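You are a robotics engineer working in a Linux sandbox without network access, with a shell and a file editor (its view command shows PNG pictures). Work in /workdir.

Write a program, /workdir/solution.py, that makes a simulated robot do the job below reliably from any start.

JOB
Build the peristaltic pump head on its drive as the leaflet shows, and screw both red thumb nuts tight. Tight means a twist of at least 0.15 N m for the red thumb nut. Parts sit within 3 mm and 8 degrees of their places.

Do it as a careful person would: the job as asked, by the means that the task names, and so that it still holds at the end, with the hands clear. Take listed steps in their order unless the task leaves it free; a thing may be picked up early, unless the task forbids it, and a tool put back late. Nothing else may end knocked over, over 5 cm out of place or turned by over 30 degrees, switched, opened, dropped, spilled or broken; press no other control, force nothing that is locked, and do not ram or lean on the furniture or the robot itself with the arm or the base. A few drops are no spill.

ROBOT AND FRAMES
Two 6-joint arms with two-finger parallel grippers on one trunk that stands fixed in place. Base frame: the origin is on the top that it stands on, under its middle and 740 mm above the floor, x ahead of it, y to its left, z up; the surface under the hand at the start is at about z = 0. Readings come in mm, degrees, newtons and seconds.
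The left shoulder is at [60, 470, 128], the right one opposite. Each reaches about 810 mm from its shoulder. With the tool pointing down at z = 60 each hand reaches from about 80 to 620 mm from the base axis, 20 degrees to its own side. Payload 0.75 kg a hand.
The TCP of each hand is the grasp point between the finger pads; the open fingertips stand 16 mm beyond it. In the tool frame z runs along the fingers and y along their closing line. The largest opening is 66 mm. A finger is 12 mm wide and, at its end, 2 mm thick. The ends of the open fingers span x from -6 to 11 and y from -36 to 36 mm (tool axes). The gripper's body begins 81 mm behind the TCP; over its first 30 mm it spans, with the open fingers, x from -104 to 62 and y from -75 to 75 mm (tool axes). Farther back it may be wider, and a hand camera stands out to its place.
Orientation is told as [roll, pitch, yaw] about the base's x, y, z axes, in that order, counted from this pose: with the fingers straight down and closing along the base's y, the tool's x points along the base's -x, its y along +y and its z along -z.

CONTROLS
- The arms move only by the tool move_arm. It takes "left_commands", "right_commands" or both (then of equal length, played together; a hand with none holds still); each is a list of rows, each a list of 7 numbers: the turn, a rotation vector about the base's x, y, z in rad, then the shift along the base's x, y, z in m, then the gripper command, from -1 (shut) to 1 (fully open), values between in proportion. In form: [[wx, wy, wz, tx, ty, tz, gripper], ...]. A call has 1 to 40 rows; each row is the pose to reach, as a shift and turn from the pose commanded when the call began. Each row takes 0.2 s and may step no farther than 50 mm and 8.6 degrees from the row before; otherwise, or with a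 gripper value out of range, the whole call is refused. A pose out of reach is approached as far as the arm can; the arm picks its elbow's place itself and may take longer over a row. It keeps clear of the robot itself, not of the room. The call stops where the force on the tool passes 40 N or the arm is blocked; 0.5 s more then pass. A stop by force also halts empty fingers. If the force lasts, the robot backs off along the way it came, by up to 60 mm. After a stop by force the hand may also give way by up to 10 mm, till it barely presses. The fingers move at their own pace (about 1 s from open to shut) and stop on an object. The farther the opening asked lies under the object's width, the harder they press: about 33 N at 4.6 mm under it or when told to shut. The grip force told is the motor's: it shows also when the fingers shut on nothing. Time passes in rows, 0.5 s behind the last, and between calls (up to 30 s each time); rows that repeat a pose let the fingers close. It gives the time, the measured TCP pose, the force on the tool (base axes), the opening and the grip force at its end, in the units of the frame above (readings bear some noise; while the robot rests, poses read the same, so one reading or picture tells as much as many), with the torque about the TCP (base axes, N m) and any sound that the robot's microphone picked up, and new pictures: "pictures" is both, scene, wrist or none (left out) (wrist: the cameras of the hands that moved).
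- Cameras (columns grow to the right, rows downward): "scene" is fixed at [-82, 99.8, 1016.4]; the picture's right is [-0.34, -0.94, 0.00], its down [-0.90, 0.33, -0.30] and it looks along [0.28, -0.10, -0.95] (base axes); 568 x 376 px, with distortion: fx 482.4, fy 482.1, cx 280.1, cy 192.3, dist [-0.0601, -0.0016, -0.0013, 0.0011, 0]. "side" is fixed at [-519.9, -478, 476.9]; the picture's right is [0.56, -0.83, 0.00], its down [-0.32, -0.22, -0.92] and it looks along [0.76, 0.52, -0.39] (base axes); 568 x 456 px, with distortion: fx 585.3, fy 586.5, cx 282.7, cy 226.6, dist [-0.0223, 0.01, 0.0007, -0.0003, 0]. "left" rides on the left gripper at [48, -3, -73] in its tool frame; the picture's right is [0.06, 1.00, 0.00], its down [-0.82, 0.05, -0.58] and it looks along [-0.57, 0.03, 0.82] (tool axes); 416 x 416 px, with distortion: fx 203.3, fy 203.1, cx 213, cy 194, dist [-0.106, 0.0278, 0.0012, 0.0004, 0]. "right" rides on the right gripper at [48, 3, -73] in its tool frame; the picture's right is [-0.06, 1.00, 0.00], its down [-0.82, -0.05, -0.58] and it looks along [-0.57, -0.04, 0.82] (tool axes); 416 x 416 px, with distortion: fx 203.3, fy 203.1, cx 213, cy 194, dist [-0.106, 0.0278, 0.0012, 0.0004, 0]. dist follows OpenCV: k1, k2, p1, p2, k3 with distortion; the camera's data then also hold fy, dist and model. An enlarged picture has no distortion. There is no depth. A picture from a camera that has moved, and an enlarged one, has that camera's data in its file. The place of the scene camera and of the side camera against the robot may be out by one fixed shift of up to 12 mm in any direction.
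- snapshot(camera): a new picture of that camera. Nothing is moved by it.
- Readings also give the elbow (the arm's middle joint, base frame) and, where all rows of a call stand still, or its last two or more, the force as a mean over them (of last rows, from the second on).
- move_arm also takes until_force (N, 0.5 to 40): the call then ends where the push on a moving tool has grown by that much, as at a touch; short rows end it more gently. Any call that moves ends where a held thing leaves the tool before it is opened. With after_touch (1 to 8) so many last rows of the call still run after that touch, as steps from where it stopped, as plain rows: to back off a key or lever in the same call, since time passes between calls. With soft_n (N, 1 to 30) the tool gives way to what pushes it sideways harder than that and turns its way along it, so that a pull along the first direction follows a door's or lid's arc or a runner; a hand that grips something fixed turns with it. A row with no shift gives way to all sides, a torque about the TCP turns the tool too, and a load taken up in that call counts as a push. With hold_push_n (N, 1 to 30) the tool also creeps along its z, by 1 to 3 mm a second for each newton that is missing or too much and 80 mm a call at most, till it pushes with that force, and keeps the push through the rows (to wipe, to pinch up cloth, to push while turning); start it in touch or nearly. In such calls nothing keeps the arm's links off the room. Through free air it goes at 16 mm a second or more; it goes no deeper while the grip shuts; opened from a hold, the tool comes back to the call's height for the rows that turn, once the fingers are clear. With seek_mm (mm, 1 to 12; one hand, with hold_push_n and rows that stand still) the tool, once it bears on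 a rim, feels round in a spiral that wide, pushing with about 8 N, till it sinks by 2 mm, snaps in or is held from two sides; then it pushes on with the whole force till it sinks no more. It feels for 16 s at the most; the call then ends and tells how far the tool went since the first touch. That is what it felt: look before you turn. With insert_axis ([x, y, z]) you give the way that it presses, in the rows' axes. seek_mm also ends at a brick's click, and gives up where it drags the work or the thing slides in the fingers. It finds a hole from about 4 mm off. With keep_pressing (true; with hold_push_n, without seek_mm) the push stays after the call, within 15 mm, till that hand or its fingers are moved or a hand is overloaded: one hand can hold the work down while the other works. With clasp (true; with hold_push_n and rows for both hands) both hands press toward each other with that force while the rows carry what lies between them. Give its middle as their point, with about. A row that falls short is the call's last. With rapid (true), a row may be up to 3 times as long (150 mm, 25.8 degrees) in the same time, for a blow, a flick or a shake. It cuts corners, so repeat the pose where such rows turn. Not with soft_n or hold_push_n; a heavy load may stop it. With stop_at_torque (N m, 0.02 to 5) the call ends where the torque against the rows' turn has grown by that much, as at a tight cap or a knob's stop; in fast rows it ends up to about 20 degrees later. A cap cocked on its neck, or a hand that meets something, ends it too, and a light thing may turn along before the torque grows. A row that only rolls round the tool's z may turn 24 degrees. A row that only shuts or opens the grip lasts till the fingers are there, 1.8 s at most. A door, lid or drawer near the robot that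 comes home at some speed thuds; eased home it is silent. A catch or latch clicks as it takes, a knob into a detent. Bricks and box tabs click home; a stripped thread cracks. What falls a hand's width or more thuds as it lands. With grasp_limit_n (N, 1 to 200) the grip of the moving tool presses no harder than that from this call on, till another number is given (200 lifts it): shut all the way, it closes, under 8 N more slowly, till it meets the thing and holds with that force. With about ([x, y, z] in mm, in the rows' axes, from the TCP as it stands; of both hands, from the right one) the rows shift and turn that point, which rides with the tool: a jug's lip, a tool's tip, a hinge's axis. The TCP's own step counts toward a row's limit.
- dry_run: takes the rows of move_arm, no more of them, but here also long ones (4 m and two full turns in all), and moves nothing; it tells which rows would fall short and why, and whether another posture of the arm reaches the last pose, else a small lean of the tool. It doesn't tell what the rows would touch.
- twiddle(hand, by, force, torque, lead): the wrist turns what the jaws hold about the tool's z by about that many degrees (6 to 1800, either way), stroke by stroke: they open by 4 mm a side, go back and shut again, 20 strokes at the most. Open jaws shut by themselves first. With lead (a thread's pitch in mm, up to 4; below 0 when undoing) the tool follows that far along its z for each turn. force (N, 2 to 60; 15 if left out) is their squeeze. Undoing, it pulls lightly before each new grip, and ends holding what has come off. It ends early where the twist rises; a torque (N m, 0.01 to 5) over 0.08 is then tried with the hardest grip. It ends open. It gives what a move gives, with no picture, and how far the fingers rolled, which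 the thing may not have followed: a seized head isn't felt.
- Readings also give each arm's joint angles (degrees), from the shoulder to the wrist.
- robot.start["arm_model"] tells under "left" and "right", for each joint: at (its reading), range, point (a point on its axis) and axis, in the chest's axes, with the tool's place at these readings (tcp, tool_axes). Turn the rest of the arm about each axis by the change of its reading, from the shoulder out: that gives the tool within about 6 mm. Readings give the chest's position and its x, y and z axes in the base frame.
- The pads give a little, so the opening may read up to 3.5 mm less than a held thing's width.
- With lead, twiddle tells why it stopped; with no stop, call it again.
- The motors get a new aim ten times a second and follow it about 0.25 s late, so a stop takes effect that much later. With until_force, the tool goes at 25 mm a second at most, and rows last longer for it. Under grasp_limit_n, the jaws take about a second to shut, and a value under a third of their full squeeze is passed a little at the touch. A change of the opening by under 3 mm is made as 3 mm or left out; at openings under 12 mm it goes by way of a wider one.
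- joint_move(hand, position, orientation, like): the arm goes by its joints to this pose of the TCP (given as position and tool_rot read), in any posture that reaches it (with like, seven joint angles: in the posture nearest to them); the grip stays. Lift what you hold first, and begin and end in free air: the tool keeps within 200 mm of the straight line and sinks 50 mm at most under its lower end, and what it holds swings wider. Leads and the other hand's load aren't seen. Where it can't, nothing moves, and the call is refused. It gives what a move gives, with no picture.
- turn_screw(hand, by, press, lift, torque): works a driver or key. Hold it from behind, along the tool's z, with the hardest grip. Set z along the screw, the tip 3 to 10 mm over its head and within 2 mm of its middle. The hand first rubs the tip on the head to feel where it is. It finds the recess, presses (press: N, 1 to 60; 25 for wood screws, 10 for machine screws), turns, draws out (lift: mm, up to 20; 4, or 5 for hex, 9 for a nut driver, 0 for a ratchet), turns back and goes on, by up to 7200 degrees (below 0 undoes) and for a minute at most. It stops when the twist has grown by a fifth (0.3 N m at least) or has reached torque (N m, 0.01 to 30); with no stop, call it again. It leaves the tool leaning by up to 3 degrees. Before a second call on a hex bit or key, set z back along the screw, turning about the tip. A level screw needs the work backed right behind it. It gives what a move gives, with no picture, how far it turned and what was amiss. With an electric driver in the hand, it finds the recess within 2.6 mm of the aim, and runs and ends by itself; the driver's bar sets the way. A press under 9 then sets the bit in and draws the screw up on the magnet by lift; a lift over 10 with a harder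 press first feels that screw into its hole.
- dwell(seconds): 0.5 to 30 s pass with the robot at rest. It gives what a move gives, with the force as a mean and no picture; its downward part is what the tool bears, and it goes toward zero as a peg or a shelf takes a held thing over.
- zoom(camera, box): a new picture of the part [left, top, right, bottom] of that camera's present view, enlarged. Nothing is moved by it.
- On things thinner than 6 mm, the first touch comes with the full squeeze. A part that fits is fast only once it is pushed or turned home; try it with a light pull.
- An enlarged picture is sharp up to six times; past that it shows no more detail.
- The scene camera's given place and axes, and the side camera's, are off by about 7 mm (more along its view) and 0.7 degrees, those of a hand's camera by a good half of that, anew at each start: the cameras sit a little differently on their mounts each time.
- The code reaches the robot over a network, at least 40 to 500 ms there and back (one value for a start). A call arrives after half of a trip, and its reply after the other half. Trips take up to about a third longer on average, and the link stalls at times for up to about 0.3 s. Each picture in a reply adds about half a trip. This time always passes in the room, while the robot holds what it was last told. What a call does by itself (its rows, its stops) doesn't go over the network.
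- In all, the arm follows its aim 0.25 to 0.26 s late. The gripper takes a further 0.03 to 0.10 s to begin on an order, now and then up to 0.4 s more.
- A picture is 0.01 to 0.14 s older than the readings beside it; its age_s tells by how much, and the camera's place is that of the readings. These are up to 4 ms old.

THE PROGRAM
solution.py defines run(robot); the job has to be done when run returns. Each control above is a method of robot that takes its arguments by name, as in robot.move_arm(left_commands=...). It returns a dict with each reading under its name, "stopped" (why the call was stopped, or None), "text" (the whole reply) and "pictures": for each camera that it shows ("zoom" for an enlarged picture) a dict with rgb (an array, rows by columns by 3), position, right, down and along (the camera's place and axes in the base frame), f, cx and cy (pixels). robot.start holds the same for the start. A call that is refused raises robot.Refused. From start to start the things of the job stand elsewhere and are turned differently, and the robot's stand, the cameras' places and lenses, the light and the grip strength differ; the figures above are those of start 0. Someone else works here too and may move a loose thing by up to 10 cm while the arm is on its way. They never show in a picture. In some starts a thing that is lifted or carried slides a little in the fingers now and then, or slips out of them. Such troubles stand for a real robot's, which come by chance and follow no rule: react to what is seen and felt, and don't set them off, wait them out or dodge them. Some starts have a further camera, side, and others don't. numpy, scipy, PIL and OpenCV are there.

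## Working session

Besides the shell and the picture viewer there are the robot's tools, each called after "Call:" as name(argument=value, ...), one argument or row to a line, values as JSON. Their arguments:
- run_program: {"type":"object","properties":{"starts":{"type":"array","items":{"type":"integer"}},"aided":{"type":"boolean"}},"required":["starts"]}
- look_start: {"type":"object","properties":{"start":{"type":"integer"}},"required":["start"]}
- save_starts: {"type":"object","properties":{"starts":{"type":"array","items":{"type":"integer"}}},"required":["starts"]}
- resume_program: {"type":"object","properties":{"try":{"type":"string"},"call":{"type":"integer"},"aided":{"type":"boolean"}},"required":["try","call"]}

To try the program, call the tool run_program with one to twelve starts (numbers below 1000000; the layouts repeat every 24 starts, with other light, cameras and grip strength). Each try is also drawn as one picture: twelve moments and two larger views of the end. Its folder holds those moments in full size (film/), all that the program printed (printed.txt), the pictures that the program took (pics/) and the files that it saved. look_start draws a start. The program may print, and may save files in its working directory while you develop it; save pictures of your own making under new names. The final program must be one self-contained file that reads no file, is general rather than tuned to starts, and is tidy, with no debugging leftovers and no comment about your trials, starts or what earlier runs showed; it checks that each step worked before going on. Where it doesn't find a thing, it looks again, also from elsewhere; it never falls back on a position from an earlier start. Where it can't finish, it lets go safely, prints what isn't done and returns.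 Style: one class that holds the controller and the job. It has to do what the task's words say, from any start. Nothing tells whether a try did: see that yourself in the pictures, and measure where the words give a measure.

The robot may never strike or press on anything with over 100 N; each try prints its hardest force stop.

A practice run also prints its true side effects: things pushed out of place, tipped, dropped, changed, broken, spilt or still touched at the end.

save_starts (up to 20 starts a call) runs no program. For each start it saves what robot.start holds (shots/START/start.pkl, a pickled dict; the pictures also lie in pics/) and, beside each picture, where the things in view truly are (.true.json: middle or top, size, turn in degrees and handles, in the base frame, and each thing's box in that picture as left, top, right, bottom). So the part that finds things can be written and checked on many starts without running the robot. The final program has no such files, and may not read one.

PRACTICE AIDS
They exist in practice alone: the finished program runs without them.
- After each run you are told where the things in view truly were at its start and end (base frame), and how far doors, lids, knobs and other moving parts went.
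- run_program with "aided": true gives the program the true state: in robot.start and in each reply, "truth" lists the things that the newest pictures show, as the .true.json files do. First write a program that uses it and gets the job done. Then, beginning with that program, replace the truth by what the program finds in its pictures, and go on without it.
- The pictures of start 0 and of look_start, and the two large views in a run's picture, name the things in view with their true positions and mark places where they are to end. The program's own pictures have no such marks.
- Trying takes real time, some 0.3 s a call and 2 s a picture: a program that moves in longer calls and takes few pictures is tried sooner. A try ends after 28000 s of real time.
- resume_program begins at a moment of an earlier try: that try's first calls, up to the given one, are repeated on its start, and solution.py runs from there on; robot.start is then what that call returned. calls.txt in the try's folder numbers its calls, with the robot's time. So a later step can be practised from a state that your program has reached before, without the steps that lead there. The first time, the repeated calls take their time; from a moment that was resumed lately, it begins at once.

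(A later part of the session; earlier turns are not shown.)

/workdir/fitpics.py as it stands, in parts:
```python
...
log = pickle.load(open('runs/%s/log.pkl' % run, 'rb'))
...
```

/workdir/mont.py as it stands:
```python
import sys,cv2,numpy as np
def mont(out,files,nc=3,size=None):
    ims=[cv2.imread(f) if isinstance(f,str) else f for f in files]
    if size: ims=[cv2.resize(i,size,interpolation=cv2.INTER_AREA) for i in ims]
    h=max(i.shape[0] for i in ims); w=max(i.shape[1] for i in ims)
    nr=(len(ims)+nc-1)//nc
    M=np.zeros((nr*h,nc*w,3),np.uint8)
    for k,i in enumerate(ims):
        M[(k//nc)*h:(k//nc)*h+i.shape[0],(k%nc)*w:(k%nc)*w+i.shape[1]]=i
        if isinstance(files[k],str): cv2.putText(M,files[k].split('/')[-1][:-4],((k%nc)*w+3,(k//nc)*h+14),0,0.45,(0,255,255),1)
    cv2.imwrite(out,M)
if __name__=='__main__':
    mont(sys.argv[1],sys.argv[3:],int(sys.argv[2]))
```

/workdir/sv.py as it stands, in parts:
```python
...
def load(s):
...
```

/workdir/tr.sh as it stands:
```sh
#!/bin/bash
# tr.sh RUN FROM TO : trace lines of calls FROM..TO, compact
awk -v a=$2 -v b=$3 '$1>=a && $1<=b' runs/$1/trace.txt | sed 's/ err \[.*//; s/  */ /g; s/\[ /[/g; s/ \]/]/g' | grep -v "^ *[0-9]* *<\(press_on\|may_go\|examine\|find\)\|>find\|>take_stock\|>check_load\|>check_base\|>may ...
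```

View /workdir/runs/025_start122/film.png

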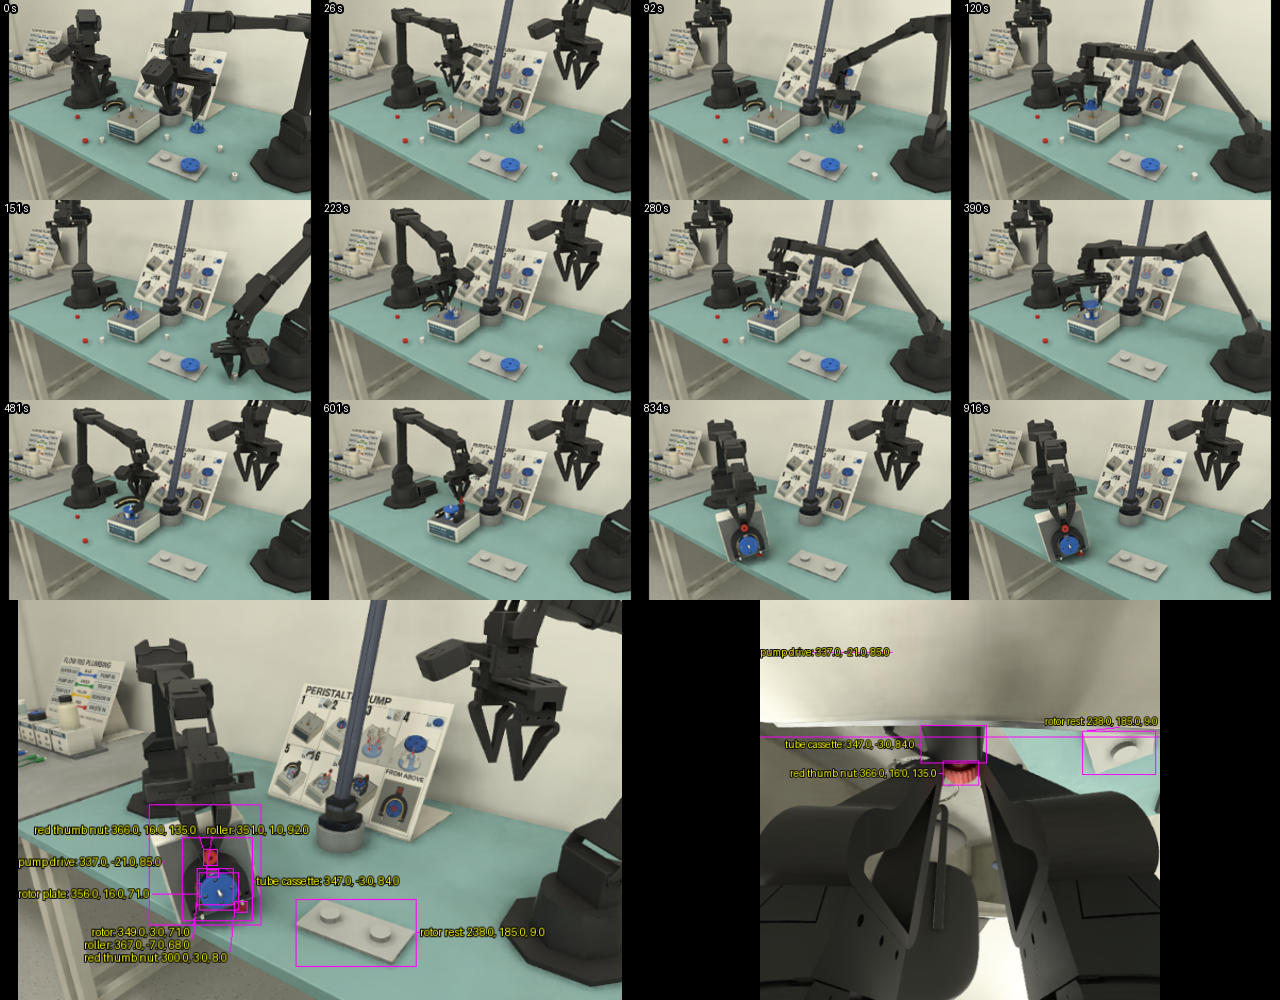

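```bash
cd /workdir && cp -r src /tmp/src_025; for s in 123 124 130 143; do echo "== $s"; grep "CHECKPOINT" runs/025_start$s/trace.txt | awk '{printf "%s ", $1}'; echo; done; ./tr.sh 025_start123 125 131 170 | head -40;  n=$(grep "CHECKPOINT" runs/025_start124/trace.txt | tail -1 | awk '{print $1}'); ./tr.sh 025_start124 $n 260 150 | grep -v '>settle\| mv \|>travel\|>go_over' | head -50
```

```text
== 123
23 50 73 99 130 
== 124
23 59 94 130 159 206 
== 130
23 
== 143
23 
125 mv 1 went [0. -0. -0.1] off [-0.3 0.1 1.3 0.1 -0.3 0.] F [-3.5 4.7 11.4] w 14.8 j101 M-0.15 18 
126 mv 1 went [-0.1 0.1 -0.] off [-0.4 0.2 1.3 0.1 -0.3 0.] F [-2.5 -0.4 9.5] w 14.8 j101 M-0.15 18 
127 mv 1 went [-0. 0.1 0.] off [-0.4 0.3 1.3 0.1 -0.2 0.] F [-2.3 -0.5 9.2] w 14.8 j101 M-0.13 18 
127 <insert True
127 >let_go R 45.0
128 mv 1 went [0. -0. -0.] off [0. -0. -0. 0.1 -0. -0.1] F [0.7 2.3 1.4] w 27.9 j101 M-0.08 
129 mv 5 went [0.4 -0.6 44.] off [0.4 -0.6 -1. -0.3 0.4 0.2] F [-0.4 -0.6 -4.3] w 27.9 j97 M0.07 
129 >seated R roller[157.9 -8.2 75.1] [158.2 -8.5 74.8] 26.0
130 fit roller 0.97/99 at [158.2 -8.7 75.6] yaw -76.0 tilt 0.5 d [-0. -0.2 0.8 0.1 -0.3 0.]
130 fit roller 0.97/101 at [158.1 -8.7 75.7] yaw -76.0 tilt 0.5 d [-0.1 -0.2 -4.2 0.1 -0.3 0.]
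130 fit roller 0.43/54 at [157.9 -8.7 82.6] yaw -76.0 tilt 1.1 d [-0.3 -0.2 -2.3 -0.5 -0.1 0.]
130 fit roller 0.34/42 at [157. -8.4 90.1] yaw -75.9 tilt 1.3 d [-1.2 0.1 0.3 -0.7 -0.3 0.]
130 fit roller 0.68/74 at [156.9 -8.4 94.8] yaw -76.0 tilt 1.8 d [-1.3 0.1 -0. -0.8 0.8 -0.]
130 fit roller 0.48/41 at [155.8 -7.9 100.2] yaw -76.0 tilt 0.7 d [-2.4 0.6 0.4 -0. 0. -0.]
130 fit roller 0.50/27 at [156.2 -7.9 105.4] yaw -76.0 tilt 1.0 d [-2. 0.6 0.6 -0.3 -0. 0.]
130 <seated True
130 <mount [-21. 0. 6.]
130 <fit_part [-21. 0. 6.]
130 CHECKPOINT 130
130 >fit_part roller
130 >fetch roller [[200.2 -9.2 74.6]]
130 >take R roller[-76.6 -63.5 -0.2] grip(16.0, 7, 15)/165
130 >travel R [-92. -59.7 63.4] 28.0
130 PRINT no free way for the right hand
130 >fetch roller [[200.2 -9.2 74.6]]
130 >take R roller[-76.6 -63.5 -0.2] grip(16.0, 7, 15)/165
130 >travel R [-92. -59.7 63.4] 28.0
130 PRINT no free way for the right hand
130 >fetch roller [[200.2 -9.2 74.6]]
130 >take R roller[-76.6 -63.5 -0.2] grip(16.0, 7, 15)/165
130 >travel R [-92. -59.7 63.4] 28.0
130 PRINT no free way for the right hand
130 >fetch roller [[200.2 -9.2 74.6]]
130 >take R roller[-76.6 -63.5 -0.2] grip(16.0, 7, 15)/165
130 >travel R [-92. -59.7 63.4] 28.0
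130 PRINT no free way for the right hand
130 >fetch roller [[200.2 -9.2 74.6]]
130 >take R roller[-76.6 -63.5 -0.2] grip(16.0, 7, 15)/165
130 >travel R [-92. -59.7 63.4] 28.0
130 PRINT no free way for the right hand
206 fit roller 0.98/94 at [272.3 103.6 75.8] yaw 60.8 tilt 0.2 d [-0.4 0.6 -0.3 0. 0.2 -0.]
206 fit roller 0.98/110 at [272.3 103.7 75.9] yaw 60.8 tilt 0.3 d [-0.4 0.6 -5.2 -0. 0.2 -0.]
206 fit roller 0.38/47 at [272.3 103.5 86.2] yaw 60.8 tilt 0.5 d [-0.4 0.4 0.1 0.7 0.2 0.]
206 fit roller 0.48/60 at [272.3 102.9 91.3] yaw 60.8 tilt 0.3 d [-0.3 -0.1 0.2 -0. 0.3 0.]
206 fit roller 0.42/53 at [272.3 104.1 94.4] yaw 60.8 tilt 0.9 d [-0.4 1. -1.6 1.1 -0.1 -0.]
206 fit roller 0.43/54 at [272.3 102.1 99.6] yaw 60.8 tilt 1.0 d [-0.4 -1. -1.5 0.4 -0.8 0.]
206 fit roller 0.44/48 at [272.2 102.3 105.6] yaw 60.8 tilt 0.8 d [-0.4 -0.7 -0.5 -0.1 -0.6 -0.]
206 <seated True
206 <mount [-21. 0. 6.]
206 <fit_part [-21. 0. 6.]
206 CHECKPOINT 206
206 >fit_part plate
206 >fetch plate [[272.9 82.1 95.9]]
210 >park L
223 fit roller* 0.35/45 at [-73.8 -295.9 0.2] yaw -0.0 tilt 0.3 d [-0.9 5.2 0.2 0.3 0.2 -0.]
223 fit roller* 0.64/64 at [-70.4 -307.6 8.2] yaw 11.0 tilt 89.0 d [4. -15.2 0.6 -153.4 -57. -40.7]
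226 fit roller* 1.00/9 at [-108.1 -283.7 -1.1] yaw 0.0 tilt 0.0 d [3.5 -2.1 -1.1 -0. 0. 0.]
226 fit roller* 1.00/12 at [-112.7 -294.3 6.3] yaw -3.9 tilt 91.8 d [0.8 -21. -1.4 -160. 49.5 43.6]
228 fit roller* 0.45/19 at [-185.8 -374.2 0.2] yaw -0.0 tilt 0.1 d [-0.4 -1.4 0.2 0.1 0. -0.]
228 fit roller* 0.81/48 at [-183.3 -385. 6.4] yaw 26.9 tilt 91.8 d [3.8 -20.8 -1.2 173.5 39.5 -1.2]
232 >park R
250 PRINT Gave up: no plate is to be seen that a hand can take. Not done: plate, cassette, nut, nut.
250 >withdraw L
250 >park L
251 PRINT done 5
251 cpu 87
```

```bash
cd /workdir && ./tr.sh 025_start130 20 70 150 | grep -v '>settle\| mv \|>travel\|>go_over' | head -50; echo; ./tr.sh 025_start143 20 70 170 | grep -v '>settle\|>go_over' | head -80
```

```text
 21 fit drive 0.77/535 at [209.5 13.8 -0.2] yaw -102.3 tilt 0.5 d [-1.9 0.9 -0.2 0.3 0.4 -0.1]
 21 cal [210.2 13.2] -102.2 [0. 0.5 -0.3 0.3 -0. 0.] [0.5 -0.4 -0. -0. -0. -0.] [-0.5 0.5 0.1 0.2 0.4 0.]
 23 fit drive 0.81/541 at [210.8 11.5 -0.2] yaw -102.1 tilt 0.6 d [0.6 -1.7 -0.2 -0.5 0.2 0.]
 23 cal [213. 13.3] -102.6 [0.3 -0.2 0.1 0. -0.2 0.] [-0.7 1.4 0.1 0.3 0.3 -0.] [0.3 -0.7 -0.2 -0.4 0.1 -0.]
 23 >map_table [4]
 23 fit mast 1.00/49 at [4.8 -1.4 -0.] yaw -0.0 tilt 0.0 d [4.8 -1.4 -0. 0. -0. -0.]
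 23 fit mast 0.94/83 at [6.2 -1.8 0.9] yaw -0.0 tilt 0.0 d [1.4 -0.4 0.9 0. -0. -0.]
 23 fit mast 1.00/66 at [2.9 2.5 0.9] yaw -0.0 tilt 0.0 d [-3.2 4.3 0. 0. 0. 0.]
 23 fit mast 0.99/86 at [4.9 1.6 1.5] yaw -0.0 tilt 0.0 d [1.9 -0.9 0.6 -0. -0. -0.]
 23 fit rotor* 0.56/301 at [177.1 -221.6 16.5] yaw -2.2 tilt 2.7 d [-0.5 -0.1 16.5 2.6 -0.9 -2.2]
 23 fit plate* 0.93/277 at [177. -221.8 16.] yaw -0.1 tilt 1.6 d [-0.7 -0.3 4. 1.5 -0.7 -0.1]
 23 fit rotor* 0.56/302 at [258.2 -344.8 14.5] yaw 11.6 tilt 4.6 d [-1.2 1.6 14.5 -0.6 -4.5 11.6]
 23 fit plate* 0.79/236 at [258.1 -344.9 13.5] yaw -9.5 tilt 2.7 d [-1.3 1.5 1.5 0.7 -2.6 -9.5]
 23 fit nut* 1.00/15 at [252.5 193.7 0.4] yaw 0.0 tilt 0.0 d [-0.3 5.6 0.4 -0. -0. 0.]
 23 fit nut* 1.00/24 at [251.3 185.6 10.] yaw -2.1 tilt 98.3 d [-0.9 -9. 0.1 171.7 -2.7 0.2]
 23 fit nut* 1.00/100 at [6. 125.3 -5.5] yaw 0.0 tilt 0.2 d [-2. -0.3 -5.5 0.1 0.2 0.]
 23 fit nut* 1.00/100 at [251.7 192.1 -3.4] yaw 0.0 tilt 0.1 d [0.6 -1.2 -3.4 0. -0.1 0.]
 23 fit roller* 1.00/80 at [119.2 -325. 0.] yaw -0.0 tilt 0.0 d [-0.1 0. 0. 0. 0. -0.]
 23 fit roller* 0.81/103 at [38.4 -267. -0.7] yaw -0.0 tilt 0.7 d [1.1 -0.8 -0.7 0.5 0.5 -0.]
 23 fit roller* 0.76/97 at [8.7 -104.8 -0.5] yaw -0.0 tilt 0.5 d [2. 0.2 -0.5 0.4 0.3 -0.]
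 23 fit roller* 0.61/77 at [294.4 -348.5 0.7] yaw -0.0 tilt 0.1 d [-0.6 0.7 0.7 0.1 -0.1 -0.]
 23 fit roller* 0.63/64 at [298.4 -337.1 7.1] yaw 14.1 tilt 99.4 d [2.5 2.6 -0.6 4.6 -32. -18.9]
 23 CHECKPOINT 23
 23 >fit_part rotor
 23 >fetch rotor [[213. 13.3 69.2]]
 27 >park L
 30 fit roller* 0.54/68 at [294.2 -348.9 0.] yaw -0.0 tilt 0.1 d [-1.1 0.6 0. 0.1 -0. -0.]
 30 fit roller* 0.65/66 at [297.1 -337. 6.9] yaw 18.0 tilt 100.3 d [1. 3.1 -0.7 6.5 -32. -15.5]
 34 fit roller* 0.25/32 at [295. -353.3 -1.6] yaw 0.0 tilt 0.2 d [-0.1 2.5 -1.6 0.2 0.1 0.]
 34 fit roller* 0.63/48 at [283.3 -350.6 6.8] yaw 14.2 tilt 98.7 d [-12.5 -2.6 -0.8 -2.6 30.6 44.1]
 38 fit roller* 0.48/61 at [295.5 -355.9 -1.1] yaw 0.0 tilt 0.2 d [0.9 -3.1 -1.1 0. -0.2 0.]
 38 fit roller* 0.57/58 at [284. -362.2 6.6] yaw -16.5 tilt 95.4 d [-11.3 -18.3 -1. -153.6 67.5 43.8]
 38 fit roller* 0.00/0 at [377.5 84. 0.] yaw 0.0 tilt 0.0 d [0. 0. 0. 0. 0. 0.]
 38 fit roller* 0.00/0 at [378.7 95.6 7.6] yaw 0.0 tilt 90.0 d [0. 0. 0. 0. 0. 0.]
 40 fit roller* 0.14/18 at [-68.6 -321.2 -0.1] yaw -0.0 tilt 0.0 d [-0.3 1.4 -0.1 0. -0. -0.]
 40 fit roller* 0.66/63 at [-67.2 -326.9 10.4] yaw -5.7 tilt 97.5 d [2.6 -12.9 2.8 -121.4 -68.9 -76.5]
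 47 fit roller* 0.73/91 at [287.6 -350.9 -0.1] yaw -0.1 tilt 1.6 d [-3. 0.6 -0.1 -1.5 0.4 -0.1]
 49 >park R
 67 PRINT Gave up: no rotor is to be seen that a hand can take. Not done: rotor, roller, roller, roller, roller, plate, cassette, nut, nut.
 67 >withdraw L
 67 >park L
 68 PRINT done 0
 68 cpu 19

 20 mv 12 went [46.8 -72.1 -82.3] off [-0.8 -1.3 1.7 -0.2 -0.1 -0.1] F [-3.3 10.7 -4.3] w 66.1 j62 M-0.02 
 21 fit drive 0.72/478 at [208.7 -41.8 -0.9] yaw -121.2 tilt 0.1 d [-1.5 0.7 -0.9 0.1 0. 0.]
 21 cal [209.4 -41.2] -121.3 [-0.3 0.7 0.1 0.3 0.3 -0.1] [0.2 -0.4 0.2 0.1 0.1 -0.] [-0.2 0.3 -0.1 0.1 0.1 0.]
 21 >travel L [221.2 -11.2 190.] 66.0
 22 mv 20 went [-1.1 -11.8 -30.5] off [-0.5 -0.9 -3. 0.6 0.2 -0.1] F [-2.9 11.5 -3.6] w 66.1 j-77 M0.03 
 23 fit drive 0.72/466 at [210.5 -42.2 -0.2] yaw -121.4 tilt 0.4 d [1.1 -1. -0.2 -0.4 -0.2 -0.1]
 23 cal [210. -41.4] -121.4 [0.1 -0. 0.3 0.2 0.1 0.] [-0.7 0.7 -0. 0.2 0.1 0.1] [0.5 -0.6 -0.2 -0.3 -0.2 -0.1]
 23 >map_table [4]
 23 fit mast 1.00/55 at [7.7 -0.4 0.] yaw -0.0 tilt 0.0 d [7.7 -0.4 0. 0. 0. -0.]
 23 fit mast 0.84/73 at [8.6 -2.2 0.9] yaw -0.0 tilt 0.0 d [1. -1.8 0.9 -0. -0. -0.]
 23 fit mast 0.90/78 at [5. 2.4 1.1] yaw -0.0 tilt 0.0 d [-3.6 4.6 0.2 0. -0. -0.]
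 23 fit mast 1.00/71 at [8.3 1.9 1.4] yaw -0.0 tilt 0.0 d [3.3 -0.5 0.3 -0. -0. -0.]
 23 fit rotor* 0.56/291 at [70.3 -326.6 7.] yaw -25.3 tilt 2.0 d [-2.6 -3. 7. -1.4 1.4 -25.3]
 23 fit plate* 0.69/200 at [70.4 -326.3 9.] yaw -29.4 tilt 0.1 d [-2.6 -2.7 -3. 0.1 -0. -29.4]
 23 fit rotor* 0.76/391 at [72.9 -322.2 12.2] yaw -31.7 tilt 32.1 d [-1.5 -5.6 0.2 7.7 1.6 -30.8]
 23 fit plate* 0.76/230 at [73.1 -321.4 10.] yaw -31.9 tilt 34.0 d [-1.2 0.6 -11.8 14.7 1.5 -30.8]
 23 fit rotor* 0.59/314 at [217.3 -300.1 17.1] yaw 1.6 tilt 4.4 d [-1.3 1. 17.1 1.7 -4.1 1.6]
 23 fit plate* 0.99/294 at [217.1 -300.1 16.3] yaw 1.7 tilt 1.8 d [-1.4 1. 4.3 0.3 -1.7 1.7]
 23 fit nut* 1.00/100 at [108.5 355.7 -3.] yaw 0.0 tilt 0.8 d [-0.2 -0.4 -3. 0.7 0.3 0.]
 23 fit nut* 1.00/100 at [80.1 148.7 -4.9] yaw 0.0 tilt 0.6 d [-1.2 0. -4.9 0.3 0.5 0.]
 23 fit roller* 0.79/100 at [69.5 69.1 -1.1] yaw 0.0 tilt 0.3 d [1.6 0.6 -1.1 -0.1 0.3 0.]
 23 fit roller* 0.77/98 at [79.8 -169.3 -1.] yaw 0.0 tilt 0.2 d [0.4 -0.5 -1. 0.2 0. 0.]
 23 CHECKPOINT 23
 23 >fit_part rotor
 23 >fetch rotor [[210. -41.4 69.2]]
 23 >face [69.3 -329.9 25.8] 90
 23 >travel R [105.7 -317.6 115.8] 66.0
 23 >park L
 23 >travel L [200. 360. 300.] 66.0
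 24 mv 16 went [-21.5 370.5 116.2] off [-0.8 -1.7 3.2 -0.2 -0.5 -0.] F [2.6 -2.9 3.1] w 66.1 j-5 M-0.03 
 25 mv 8 went [-91.1 46. -185.4] off [-0.7 1.8 -1.5 0.3 0.1 0.4] F [1.6 -0.8 2.9] w 66.1 j-15 M-0.01 
 25 <face R
 25 >examine R rotor[72.9 -322.2 12.2]
 26 fit rotor* 0.05/28 at [72.8 -321.8 12.8] yaw -35.3 tilt 33.9 d [-0.1 0.4 0.6 3. 2.4 -2.6]
 26 >fetch rotor [[210. -41.4 69.2]]
 26 >face [69.3 -329.9 0.] 240
 26 >travel R [64.6 -401.8 240.] 66.0
 27 mv 6 went [-38.6 -84.2 125.2] off [1.8 1.7 -0.5 0.5 -0. 0.1] F [1.3 1.8 -3.7] w 66.1 j-5 M0.02 
 27 <face R
 28 fit roller* 0.43/55 at [11.9 -319.9 -0.3] yaw 0.0 tilt 0.3 d [0.7 1.9 -0.3 0.2 -0.3 0.]
 28 fit roller* 0.68/80 at [18.1 -309.9 10.8] yaw 4.7 tilt 76.5 d [7.2 1.6 3.1 -18.9 -25.3 -20.]
 28 fit roller* 0.87/111 at [295. -434. -2.] yaw -0.0 tilt 0.6 d [0.5 0.1 -2. -0.5 -0.3 -0.]
 28 >travel R [130. -280. 300.] 66.0
 29 mv 5 went [62.2 120. 60.2] off [-1.4 -0.1 -0.3 -0. -0.1 0.1] F [-2.2 -3. -5.2] w 66.1 j-22 M-0.04 
 30 fit roller* 0.36/46 at [8.3 -332. -0.4] yaw 0.0 tilt 0.7 d [0.6 -2.1 -0.4 -0.6 0.2 0.]
 30 fit roller* 0.61/62 at [10.4 -336. 8.5] yaw -4.8 tilt 78.0 d [3.4 -15.7 0.9 -120.2 -53.1 -60.]
 30 >travel R [170. -70. 300.] 66.0
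 31 mv 6 went [42.2 209.3 -0.4] off [0.7 -0.7 -0.7 -0. 0. 0.2] F [-1.3 -8.9 -6.5] w 66.1 j-17 M0.02 
 32 >travel L [130. 280. 300.] 66.0
 32 >park R
 32 >travel R [200. -360. 300.] 66.0
 33 mv 9 went [27.5 -288. 2.5] off [-1.7 1.2 1.8 -0. -0. 0.1] F [3.5 3.6 3.1] w 66.1 j-8 M0.04 
 34 mv 7 went [-65.1 -82.1 -2.] off [2.7 -2.4 0.4 0.2 -0. 0.4] F [-0.9 4. -3.3] w 66.1 j-19 M0.04 
 35 >travel L [170. 70. 300.] 66.0
 36 mv 6 went [37.4 -207.3 -1.6] off [0.1 0.3 -1.2 0.3 -0. -0.1] F [-2.5 8.2 -7.1] w 66.1 j-14 M-0.04 
 37 fit rotor* 0.32/161 at [-8.7 -323. 3.5] yaw 3.0 tilt 0.9 d [-7.1 -2.1 3.5 -0.9 0.1 3.]
 37 fit plate* 0.32/90 at [-5.6 -320.3 5.2] yaw 28.1 tilt 0.3 d [-4. 0.7 -6.8 -0.2 -0.3 28.1]
 37 fit rotor* 0.74/224 at [-2.5 -311.1 25.5] yaw -1.0 tilt 114.6 d [-5.9 -9.8 13.5 40.3 92.9 20.]
 37 fit plate* 0.35/105 at [10.8 -311.6 25.7] yaw 25.5 tilt 36.0 d [7.8 -3.6 4. -51. -22.5 21.6]
 37 >face [10. -318.7 18.9] 90
 37 >travel R [68.8 -308.3 108.9] 66.0
 37 >park L
 37 >travel L [200. 360. 300.] 66.0
 38 mv 9 went [31.9 290.2 3.6] off [2. 0.5 2.4 -0.1 -0.1 0.1] F [2.9 -4.2 3.2] w 66.1 j-6 M0.04 
 39 mv 8 went [-126.3 52.5 -189.8] off [2.2 0.5 2.2 0.2 -0.1 0.] F [0.9 -0.2 4.] w 66.1 j6 M0.03 
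 39 <face R
 39 >examine R rotor[-2.5 -311.1 25.5]
 40 fit rotor* 0.75/250 at [2.6 -304.4 29.2] yaw 10.8 tilt 114.8 d [5.1 6.7 3.6 11.1 -6.8 -8.5]
 40 >review R [14.7 -312.5 22.4] rotor[2.6 -304.4 29.2]
 41 fit roller* 0.39/49 at [26. -297.3 -1.8] yaw -0.1 tilt 1.5 d [-0.4 0.4 -1.8 1.5 -0.2 -0.1]
 41 fit roller* 0.54/61 at [15.5 -290.4 6.8] yaw -3.1 tilt 87.9 d [-20.2 6.9 -1.2 46.1 157.8 41.4]
 41 fit roller* 0.00/0 at [242.4 -243.8 -0.] yaw 0.0 tilt 0.0 d [0. 0. 0. 0. 0. 0.]
 41 fit roller* 0.00/0 at [244.4 -233.2 7.6] yaw 0.0 tilt 90.0 d [0. 0. 0. 0. 0. 0.]
 41 >fetch rotor [[210. -41.4 69.2]]
 41 >stages rotor[2.6 -304.4 29.2] [[210. -41.4 69.2]]
 41 <stages [19]
 41 >fetch rotor [[210. -41.4 69.2]]
 41 >stages rotor[2.6 -304.4 29.2] [[210. -41.4 69.2]]
 41 <stages [19]
 41 >fetch rotor [[210. -41.4 69.2]]
```

```bash
cd /workdir && ls runs/025_start143/film runs/025_start143/pics | head -50; cat fitpics.py; python3 - <<'E'
import pickle,cv2,numpy as np
from mont import mont
L=pickle.load(open('runs/025_start143/log.pkl','rb'))
ims=[]
for e in L:
    if e.get('n') in (5,7,26,28,30,40) and 'r' in e and e['r'].get('pictures'):
        im=list(e['r']['pictures'].values())[0]['rgb'][...,::-1].copy(); im=cv2.resize(im,(416,416)); cv2.putText(im,str(e['n']),(5,20),0,.7,(0,0,255),2); ims.append(im)
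mont('/tmp/a.png',ims,3)
E
```

```text
runs/025_start143/film:
00_0s.png
01_15s.png
02_28s.png
03_54s.png
04_65s.png
05_80s.png
06_120s.png
07_138s.png
08_156s.png
09_192s.png
10_216s.png
11_230s.png

runs/025_start143/pics:
000_left.json
000_left.png
000_right.json
000_right.png
000_scene.json
000_scene.png
000_side.json
000_side.png
005_zoom.json
005_zoom.png
006_right.json
006_right.png
008_right.json
008_right.png
009_zoom.json
009_zoom.png
012_zoom.json
012_zoom.png
015_zoom.json
015_zoom.png
019_zoom.json
019_zoom.png
020_left.json
020_left.png
022_left.json
022_left.png
023_zoom.json
023_zoom.png
026_zoom.json
026_zoom.png
029_zoom.json
029_zoom.png
033_zoom.json
033_zoom.png
036_right.json
import sys, pickle, numpy as np, cv2
# fitpics.py RUN OUT n1 n2 ... : pictures of the fits made after these calls (n or n:index)
run, out = sys.argv[1:3]
log = pickle.load(open('runs/%s/log.pkl' % run, 'rb'))
ims = []
for a in sys.argv[3:]:
    n, _, i = a.partition(':')
    fs = [e for e in log if e['call'] == 'note' and e['tag'] == 'fit' and e['n'] == int(n)]
    if fs and i != 'r':
        e = fs[int(i or 0)]
        im = cv2.resize(np.ascontiguousarray(e['rgb'][:, :, ::-1]), (480, 480), interpolation=cv2.INTER_CUBIC); k = 480 / e['rgb'].shape[0]
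        for p, g in zip(e['px'], e['good']): cv2.circle(im, tuple(np.round((p + .5) * k - .5).astype(int).tolist()), 1, (0, 255, 0) if g else (0, 0, 255), -1)
        cv2.putText(im, '%s %s %.2f' % (a, e['kind'], e['share']), (4, 16), 0, .55, (0, 255, 255), 2)
    else:
        e = [e for e in log if e.get('n') == int(n) and 'r' in e][0]
        im = cv2.resize(np.ascontiguousarray(list(e['r']['pictures'].values())[0]['rgb'][:, :, ::-1]).astype(np.uint8), (480, 480), interpolation=cv2.INTER_CUBIC)
        cv2.putText(im, a, (4, 16), 0, .55, (0, 255, 255), 2)
    ims.append(im)
c = min(3, len(ims)); ims += [np.zeros_like(ims[0])] * (-len(ims) % c)
cv2.imwrite(out, np.vstack([np.hstack(ims[i:i + c]) for i in range(0, len(ims), c)]))
```

View /tmp/a.png

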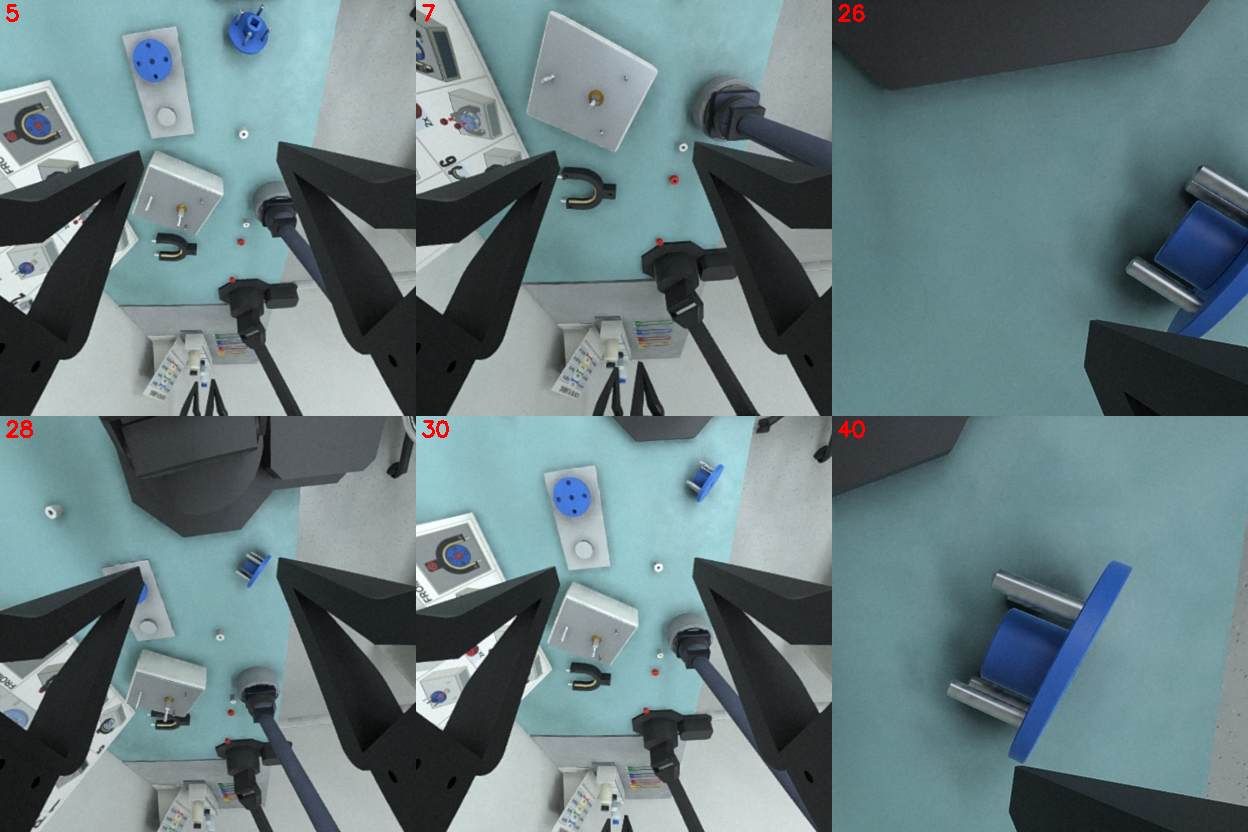

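```bash
cd /workdir && ./tr.sh 025_start124 23 60 150 | grep -v '>settle\|>travel\|>go_over\|fit mast\|fit roller\*' | head -90
```

```text
 23 fit drive 0.77/519 at [270.5 80.5 0.1] yaw 1.6 tilt 0.5 d [-0.1 -1.5 0.1 -0.4 0.2 0.1]
 23 cal [272.1 81.7] 1.3 [0.2 -0. -0.3 -0.1 -0.1 -0.1] [-0.1 0.8 0.2 0.2 -0. -0.] [-0.1 -0.8 0. -0.4 0.1 0.1]
 23 >map_table [4]
 23 fit rotor* 0.65/347 at [121.9 -16.8 -1.3] yaw -12.3 tilt 3.2 d [-2. 4.3 -1.3 2.9 -1.4 -12.3]
 23 fit plate* 0.72/214 at [121.5 -17.2 2.9] yaw -3.0 tilt 1.3 d [-2.4 3.8 -9.1 0.4 -1.2 -3.]
 23 fit rotor* 0.80/429 at [123.7 -18.2 6.5] yaw -5.8 tilt 18.1 d [-1.4 -1.1 -5.5 -20.5 -16. -9.5]
 23 fit plate* 0.81/246 at [123.9 -17.9 4.4] yaw -4.6 tilt 17.9 d [-1.1 4.3 -17.3 -15.9 -16.5 -7.5]
 23 fit rotor* 0.32/94 at [287.7 -171.5 -0.3] yaw -37.0 tilt 1.9 d [4.1 -2.8 -0.3 1.4 1.3 -37.]
 23 fit plate* 0.33/59 at [284.6 -167.8 11.7] yaw -51.8 tilt 0.1 d [1. 0.9 -0.3 0.1 0.1 -51.8]
 23 fit rotor* 0.55/128 at [284.5 -181.8 14.4] yaw 20.8 tilt 21.6 d [4.5 -21.3 2.4 -46.4 -5.7 20.3]
 23 fit plate* 0.34/55 at [282.2 -169.9 25.9] yaw 6.7 tilt 18.7 d [1.8 -3.9 4.2 -1.8 -5.7 5.7]
 23 fit nut* 1.00/62 at [153.4 198. -0.2] yaw 0.0 tilt 0.2 d [-0. 0.4 -0.2 0.2 0. 0.]
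 23 fit nut* 0.45/45 at [149.5 -14.6 -0.5] yaw -0.0 tilt 0.0 d [-4.9 -1. -0.5 0. 0. -0.]
 23 fit nut* 0.65/71 at [158.4 -19.6 8.1] yaw 0.7 tilt 80.2 d [4. -12.1 -1.7 -115.6 -60.2 -59.2]
 23 CHECKPOINT 23
 23 >fit_part rotor
 23 >fetch rotor [[272.1 81.7 69.2]]
 23 >face [118.8 -19.2 21.7] 90
 23 >park L
 24 mv 16 went [-72.5 264. 112.] off [-0.5 -0.1 0.7 -0.2 0. -0.] F [4.3 -2.6 2.8] w 66.1 j-7 M0.01 
 25 mv 12 went [-78.8 313.9 -189.8] off [2.7 0.2 0.1 0. 0.3 -0.1] F [-0.7 -7.9 0.7] w 66.1 j4 M0.00 
 25 <face R
 25 >examine R rotor[123.7 -18.2 6.5]
 26 fit rotor* 0.79/417 at [123.3 -21.5 6.5] yaw -5.8 tilt 17.5 d [-0.4 -3.3 0. -0.7 0.5 -0.1]
 26 fit rotor* 0.30/157 at [122.7 -20.8 2.4] yaw 23.9 tilt 1.9 d [0.6 5.5 2.4 0.9 -1.7 23.9]
 26 fit plate* 0.49/142 at [122.5 -21. 5.4] yaw -1.6 tilt 4.9 d [0.5 5.3 -6.6 4. -2.8 -1.6]
 26 fit rotor* 0.79/417 at [123.3 -21.5 6.5] yaw -5.8 tilt 17.5 d [2.1 2.1 -5.5 -21.2 -15.5 -9.4]
 26 fit plate* 0.52/150 at [124. -21. 3.4] yaw -6.4 tilt 15.8 d [2.7 7.7 -18.3 -11.6 -12.1 -8.6]
 26 >review R [118.5 -22.3 21.8] rotor[123.3 -21.5 6.5]
 27 fit nut 0.70/48 at [157.1 -24.6 8.] yaw 1.9 tilt 80.2 d [-1.3 -5. -0.1 0. -0. 1.2]
 27 >fetch rotor [[272.1 81.7 69.2]]
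 27 >take L rotor[123.3 -21.5 6.5] grip(58.0, 2, 15)/15
 27 >park R
 28 mv 11 went [82.6 -312.7 188.4] off [0.6 1.6 0.2 0.1 -0.1 0.4] F [-0.8 2.1 -3.7] w 66.1 j-3 M0.00 
 29 mv 31 went [-74.3 -383.5 -232.1] off [1.2 -0.8 -0.3 0.1 -0. 0.] F [-1.3 9.6 -1.] w 66.1 j93 M-0.02 
 29 >examine L rotor[123.3 -21.5 6.5]
 30 fit rotor* 0.88/411 at [122.5 -17.7 8.] yaw -5.4 tilt 17.5 d [-0.8 3.8 1.5 -0.1 -0. 0.4]
 30 fit rotor* 0.34/178 at [121.8 -17.9 6.9] yaw 15.7 tilt 1.4 d [4.1 1.1 6.9 0.1 -1.4 15.7]
 30 fit plate* 0.53/148 at [121.8 -17.9 8.7] yaw -3.5 tilt 5.6 d [4.1 1.1 -3.3 1.9 -5.3 -3.5]
 30 fit rotor* 0.55/259 at [122.4 -17.7 8.1] yaw -6.7 tilt 17.3 d [8.7 -4.1 -3.9 -22.8 -15.5 -10.3]
 30 fit plate* 0.62/143 at [123.2 -17.4 6.2] yaw -7.9 tilt 28.0 d [9.1 1.4 -15.5 -6.7 -23.1 -12.]
 30 >review L [117.7 -18.5 23.3] rotor[122.5 -17.7 8.]
 31 fit nut 0.84/27 at [155.7 -17.6 8.1] yaw 1.9 tilt 80.2 d [-1.4 7. 0. 0. 0. 0.]
 33 mv 3 went [-0.5 3.3 -18.1] off [0.6 -1.5 1. 0.1 -0.2 -0.1] F [0.8 -1.9 2.9] w 66.1 j94 M0.01 
 34 mv 1 went [0. 0.9 -0.7] off [0.6 -0.5 0.3 0. -0.2 0.] F [0.6 -3.5 1.] w 66.1 j94 M0.01 
 34 >press_on L [123.4 -17.5 25.] 14
 35 mv 7 went [0.3 0.7 -25.5] off [-0.2 -0. -1.2 0.2 0.1 -0.1] F [0.4 -1.9 3.2] w 66.1 j94 M0.01 14 
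 36 mv 1 went [-0.6 0.1 -0.6] off [-0.6 0.1 -0.6 -0.1 0.2 -0.1] F [-0.7 -5.2 9.5] w 56.7 j94 M-0.04 
 37 mv 4 went [1.2 0.9 29.6] off [0.4 1. -2.2 0.3 0. -0.] F [0.2 -0.8 -4.6] w 56.7 j94 M0.00 
 38 fit rotor 0.91/407 at [1.6 0. 15.] yaw -10.6 tilt 165.3 d [0.1 0. -0.7 0.4 0.3 -0.5]
 38 >mount L drive[272.1 81.7 0.] [[0. 0. 69.2]]
 39 mv 25 went [150. 92.1 91.2] off [0.4 -0.9 0.1 -0.2 0.2 0.] F [1.5 -2.3 3.] w 56.7 j-12 M-0.02 
 39 >line_up L drive[272.1 81.7 0.] [0. 0. 69.2] 50.5
 40 fit rotor 0.91/410 at [1.5 -0. 15.1] yaw -10.6 tilt 165.2 d [-0.1 -0. 0. 0. -0. -0.]
 41 fit drive 0.66/172 at [272.7 81.4 0.6] yaw 1.2 tilt 0.1 d [0.6 -0.3 0.6 -0.1 -0.1 -0.]
 42 mv 2 went [0.7 1.2 -9.7] off [0.6 0.4 -0.3 0.2 0.2 -0.1] F [-0.3 1.5 3.] w 56.7 j-12 M-0.01 
 43 mv 1 went [0.1 -0. -0.3] off [0.7 0.4 -0.5 0.1 0. -0.] F [0.6 -0.5 0.8] w 56.7 j-12 M-0.03 
 44 mv 1 went [-0.4 -0.2 -1.8] off [0.3 0.2 -2.3 0. 0. -0.1] F [4.1 -7.1 2.1] w 56.7 j-12 M-0.04 
 45 mv 1 went [-0.6 -0.2 1.2] off [-0.3 -0. -1.1 0.2 0.1 -0.1] F [-0.9 -0.2 -5.3] w 56.7 j-12 M0.00 
 46 fit rotor 0.90/405 at [1.5 -0. 15.1] yaw -10.4 tilt 165.3 d [0. -0. 0. 0. 0. 0.]
 47 fit drive 0.72/197 at [272.7 81.9 -0.1] yaw 1.4 tilt 0.3 d [-0. 0.4 -0.7 -0.2 0.1 0.1]
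 48 mv 1 went [0.7 0.3 1.8] off [0.3 -0.3 1.3 -0.1 -0. -0.] F [5.1 -10.4 1.2] w 56.7 j-12 M-0.02 
 48 <line_up [274. 77.1 83.3]
 48 >insert L [274. 77.1 83.3]
 49 mv 1 went [0.1 0.1 -1.5] off [0.4 -0.2 0.7 -0. -0. -0.] F [5.5 -10.1 1.6] w 56.7 j-12 M-0.04 
 49 >press_on L [274. 77.1 123.8] 18
 50 mv 3 went [-0.6 -0. -7.9] off [-0.2 -0.3 1.8 -0.2 -0. 0.2] F [3.3 -6.1 1.2] w 56.7 j-11 M0.00 18 
 51 mv 1 went [0.3 0.3 -0.9] off [0.2 -0.1 0.9 -0.1 -0.3 0.1] F [1.9 -3.2 1.8] w 56.7 j-11 M0.01 18 
 51 >press_on L [274. 77.1 109.3] 18
 52 mv 4 went [0.5 0.5 -15.9] off [0.7 0.4 -0.5 -0.2 0. -0.] F [-0.2 -1.3 2.8] w 56.7 j-12 M0.03 18 
 53 mv 1 went [-0.3 0.2 -0.9] off [0.4 0.6 -1.4 0.1 0.2 -0.1] F [-4.2 7.3 -2.3] w 56.7 j-12 M-0.01 
 54 mv 1 went [-0.6 -0.7 2.1] off [-0.2 -0.1 0.8 0.2 0. -0.1] F [-3.4 7.2 -2.1] w 56.7 j-11 M0.02 
 54 >press_on L [274. 77.1 100.3] 18
 55 mv 3 went [-0.1 0. -9.2] off [-0.3 -0.1 0.5 -0.1 -0.2 0.] F [0.5 -0.9 2.4] w 56.7 j-11 M-0.02 18 
 55 >press_on L [274. 77.1 82.3] 18
 56 mv 5 went [0.2 0.3 -17.4] off [-0. 0.2 1.1 0.1 0.1 0.1] F [1.4 -2.5 8.8] w 56.7 j-11 M-0.04 18 
 56 <insert True
 56 >let_go L 45.0
 57 mv 1 went [1. 0. -0.5] off [1. 0. -0.5 -0.1 -0. 0.2] F [2.5 -4.1 10.9] w 65.8 j-11 M-0.04 
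 58 mv 5 went [-0.2 1. 44.7] off [-0.2 1. -0.3 -0. -0.2 0.1] F [0.2 0.3 -4.5] w 66.1 j-11 M0.04 
 58 >seated L rotor[272.6 82.4 69.2] [272.7 82.2 69.1] 46.5
 59 fit rotor 0.89/408 at [272.5 82.4 69.5] yaw -88.5 tilt 0.2 d [-0.2 0.2 0.4 0.1 -0. 0.1]
 59 fit rotor 0.88/407 at [272.5 82.4 69.5] yaw -88.5 tilt 0.2 d [-0.2 0.2 -4.6 0.1 -0. 0.1]
 59 fit rotor 0.88/407 at [272.5 82.4 69.5] yaw -88.5 tilt 0.2 d [-0.2 0.2 -9.6 0.1 -0. 0.1]
 59 fit rotor 0.32/151 at [272.7 82. 80.4] yaw -87.9 tilt 2.0 d [0. -0.2 -3.7 -1.1 -1.4 0.7]
 59 fit rotor 0.19/91 at [273.1 82.2 86.9] yaw -90.2 tilt 0.5 d [0.5 -0. -2.2 -0.1 0.3 -1.5]
 59 fit rotor 0.15/70 at [272.4 81.7 94.5] yaw -89.9 tilt 0.5 d [-0.2 -0.5 0.5 0.3 0.5 -1.3]
 59 fit rotor 0.15/71 at [272.8 81.7 97.6] yaw -89.2 tilt 0.3 d [0.2 -0.5 -1.5 0.2 0.3 -0.6]
 59 fit rotor 0.16/75 at [272.6 81.4 103.7] yaw -89.8 tilt 0.5 d [-0. -0.8 -0.3 -0.2 -0. -1.2]
 59 fit rotor 0.11/47 at [272.7 81.4 108.1] yaw -88.8 tilt 0.6 d [0.1 -0.8 -1. -0.3 -0.3 -0.2]
```

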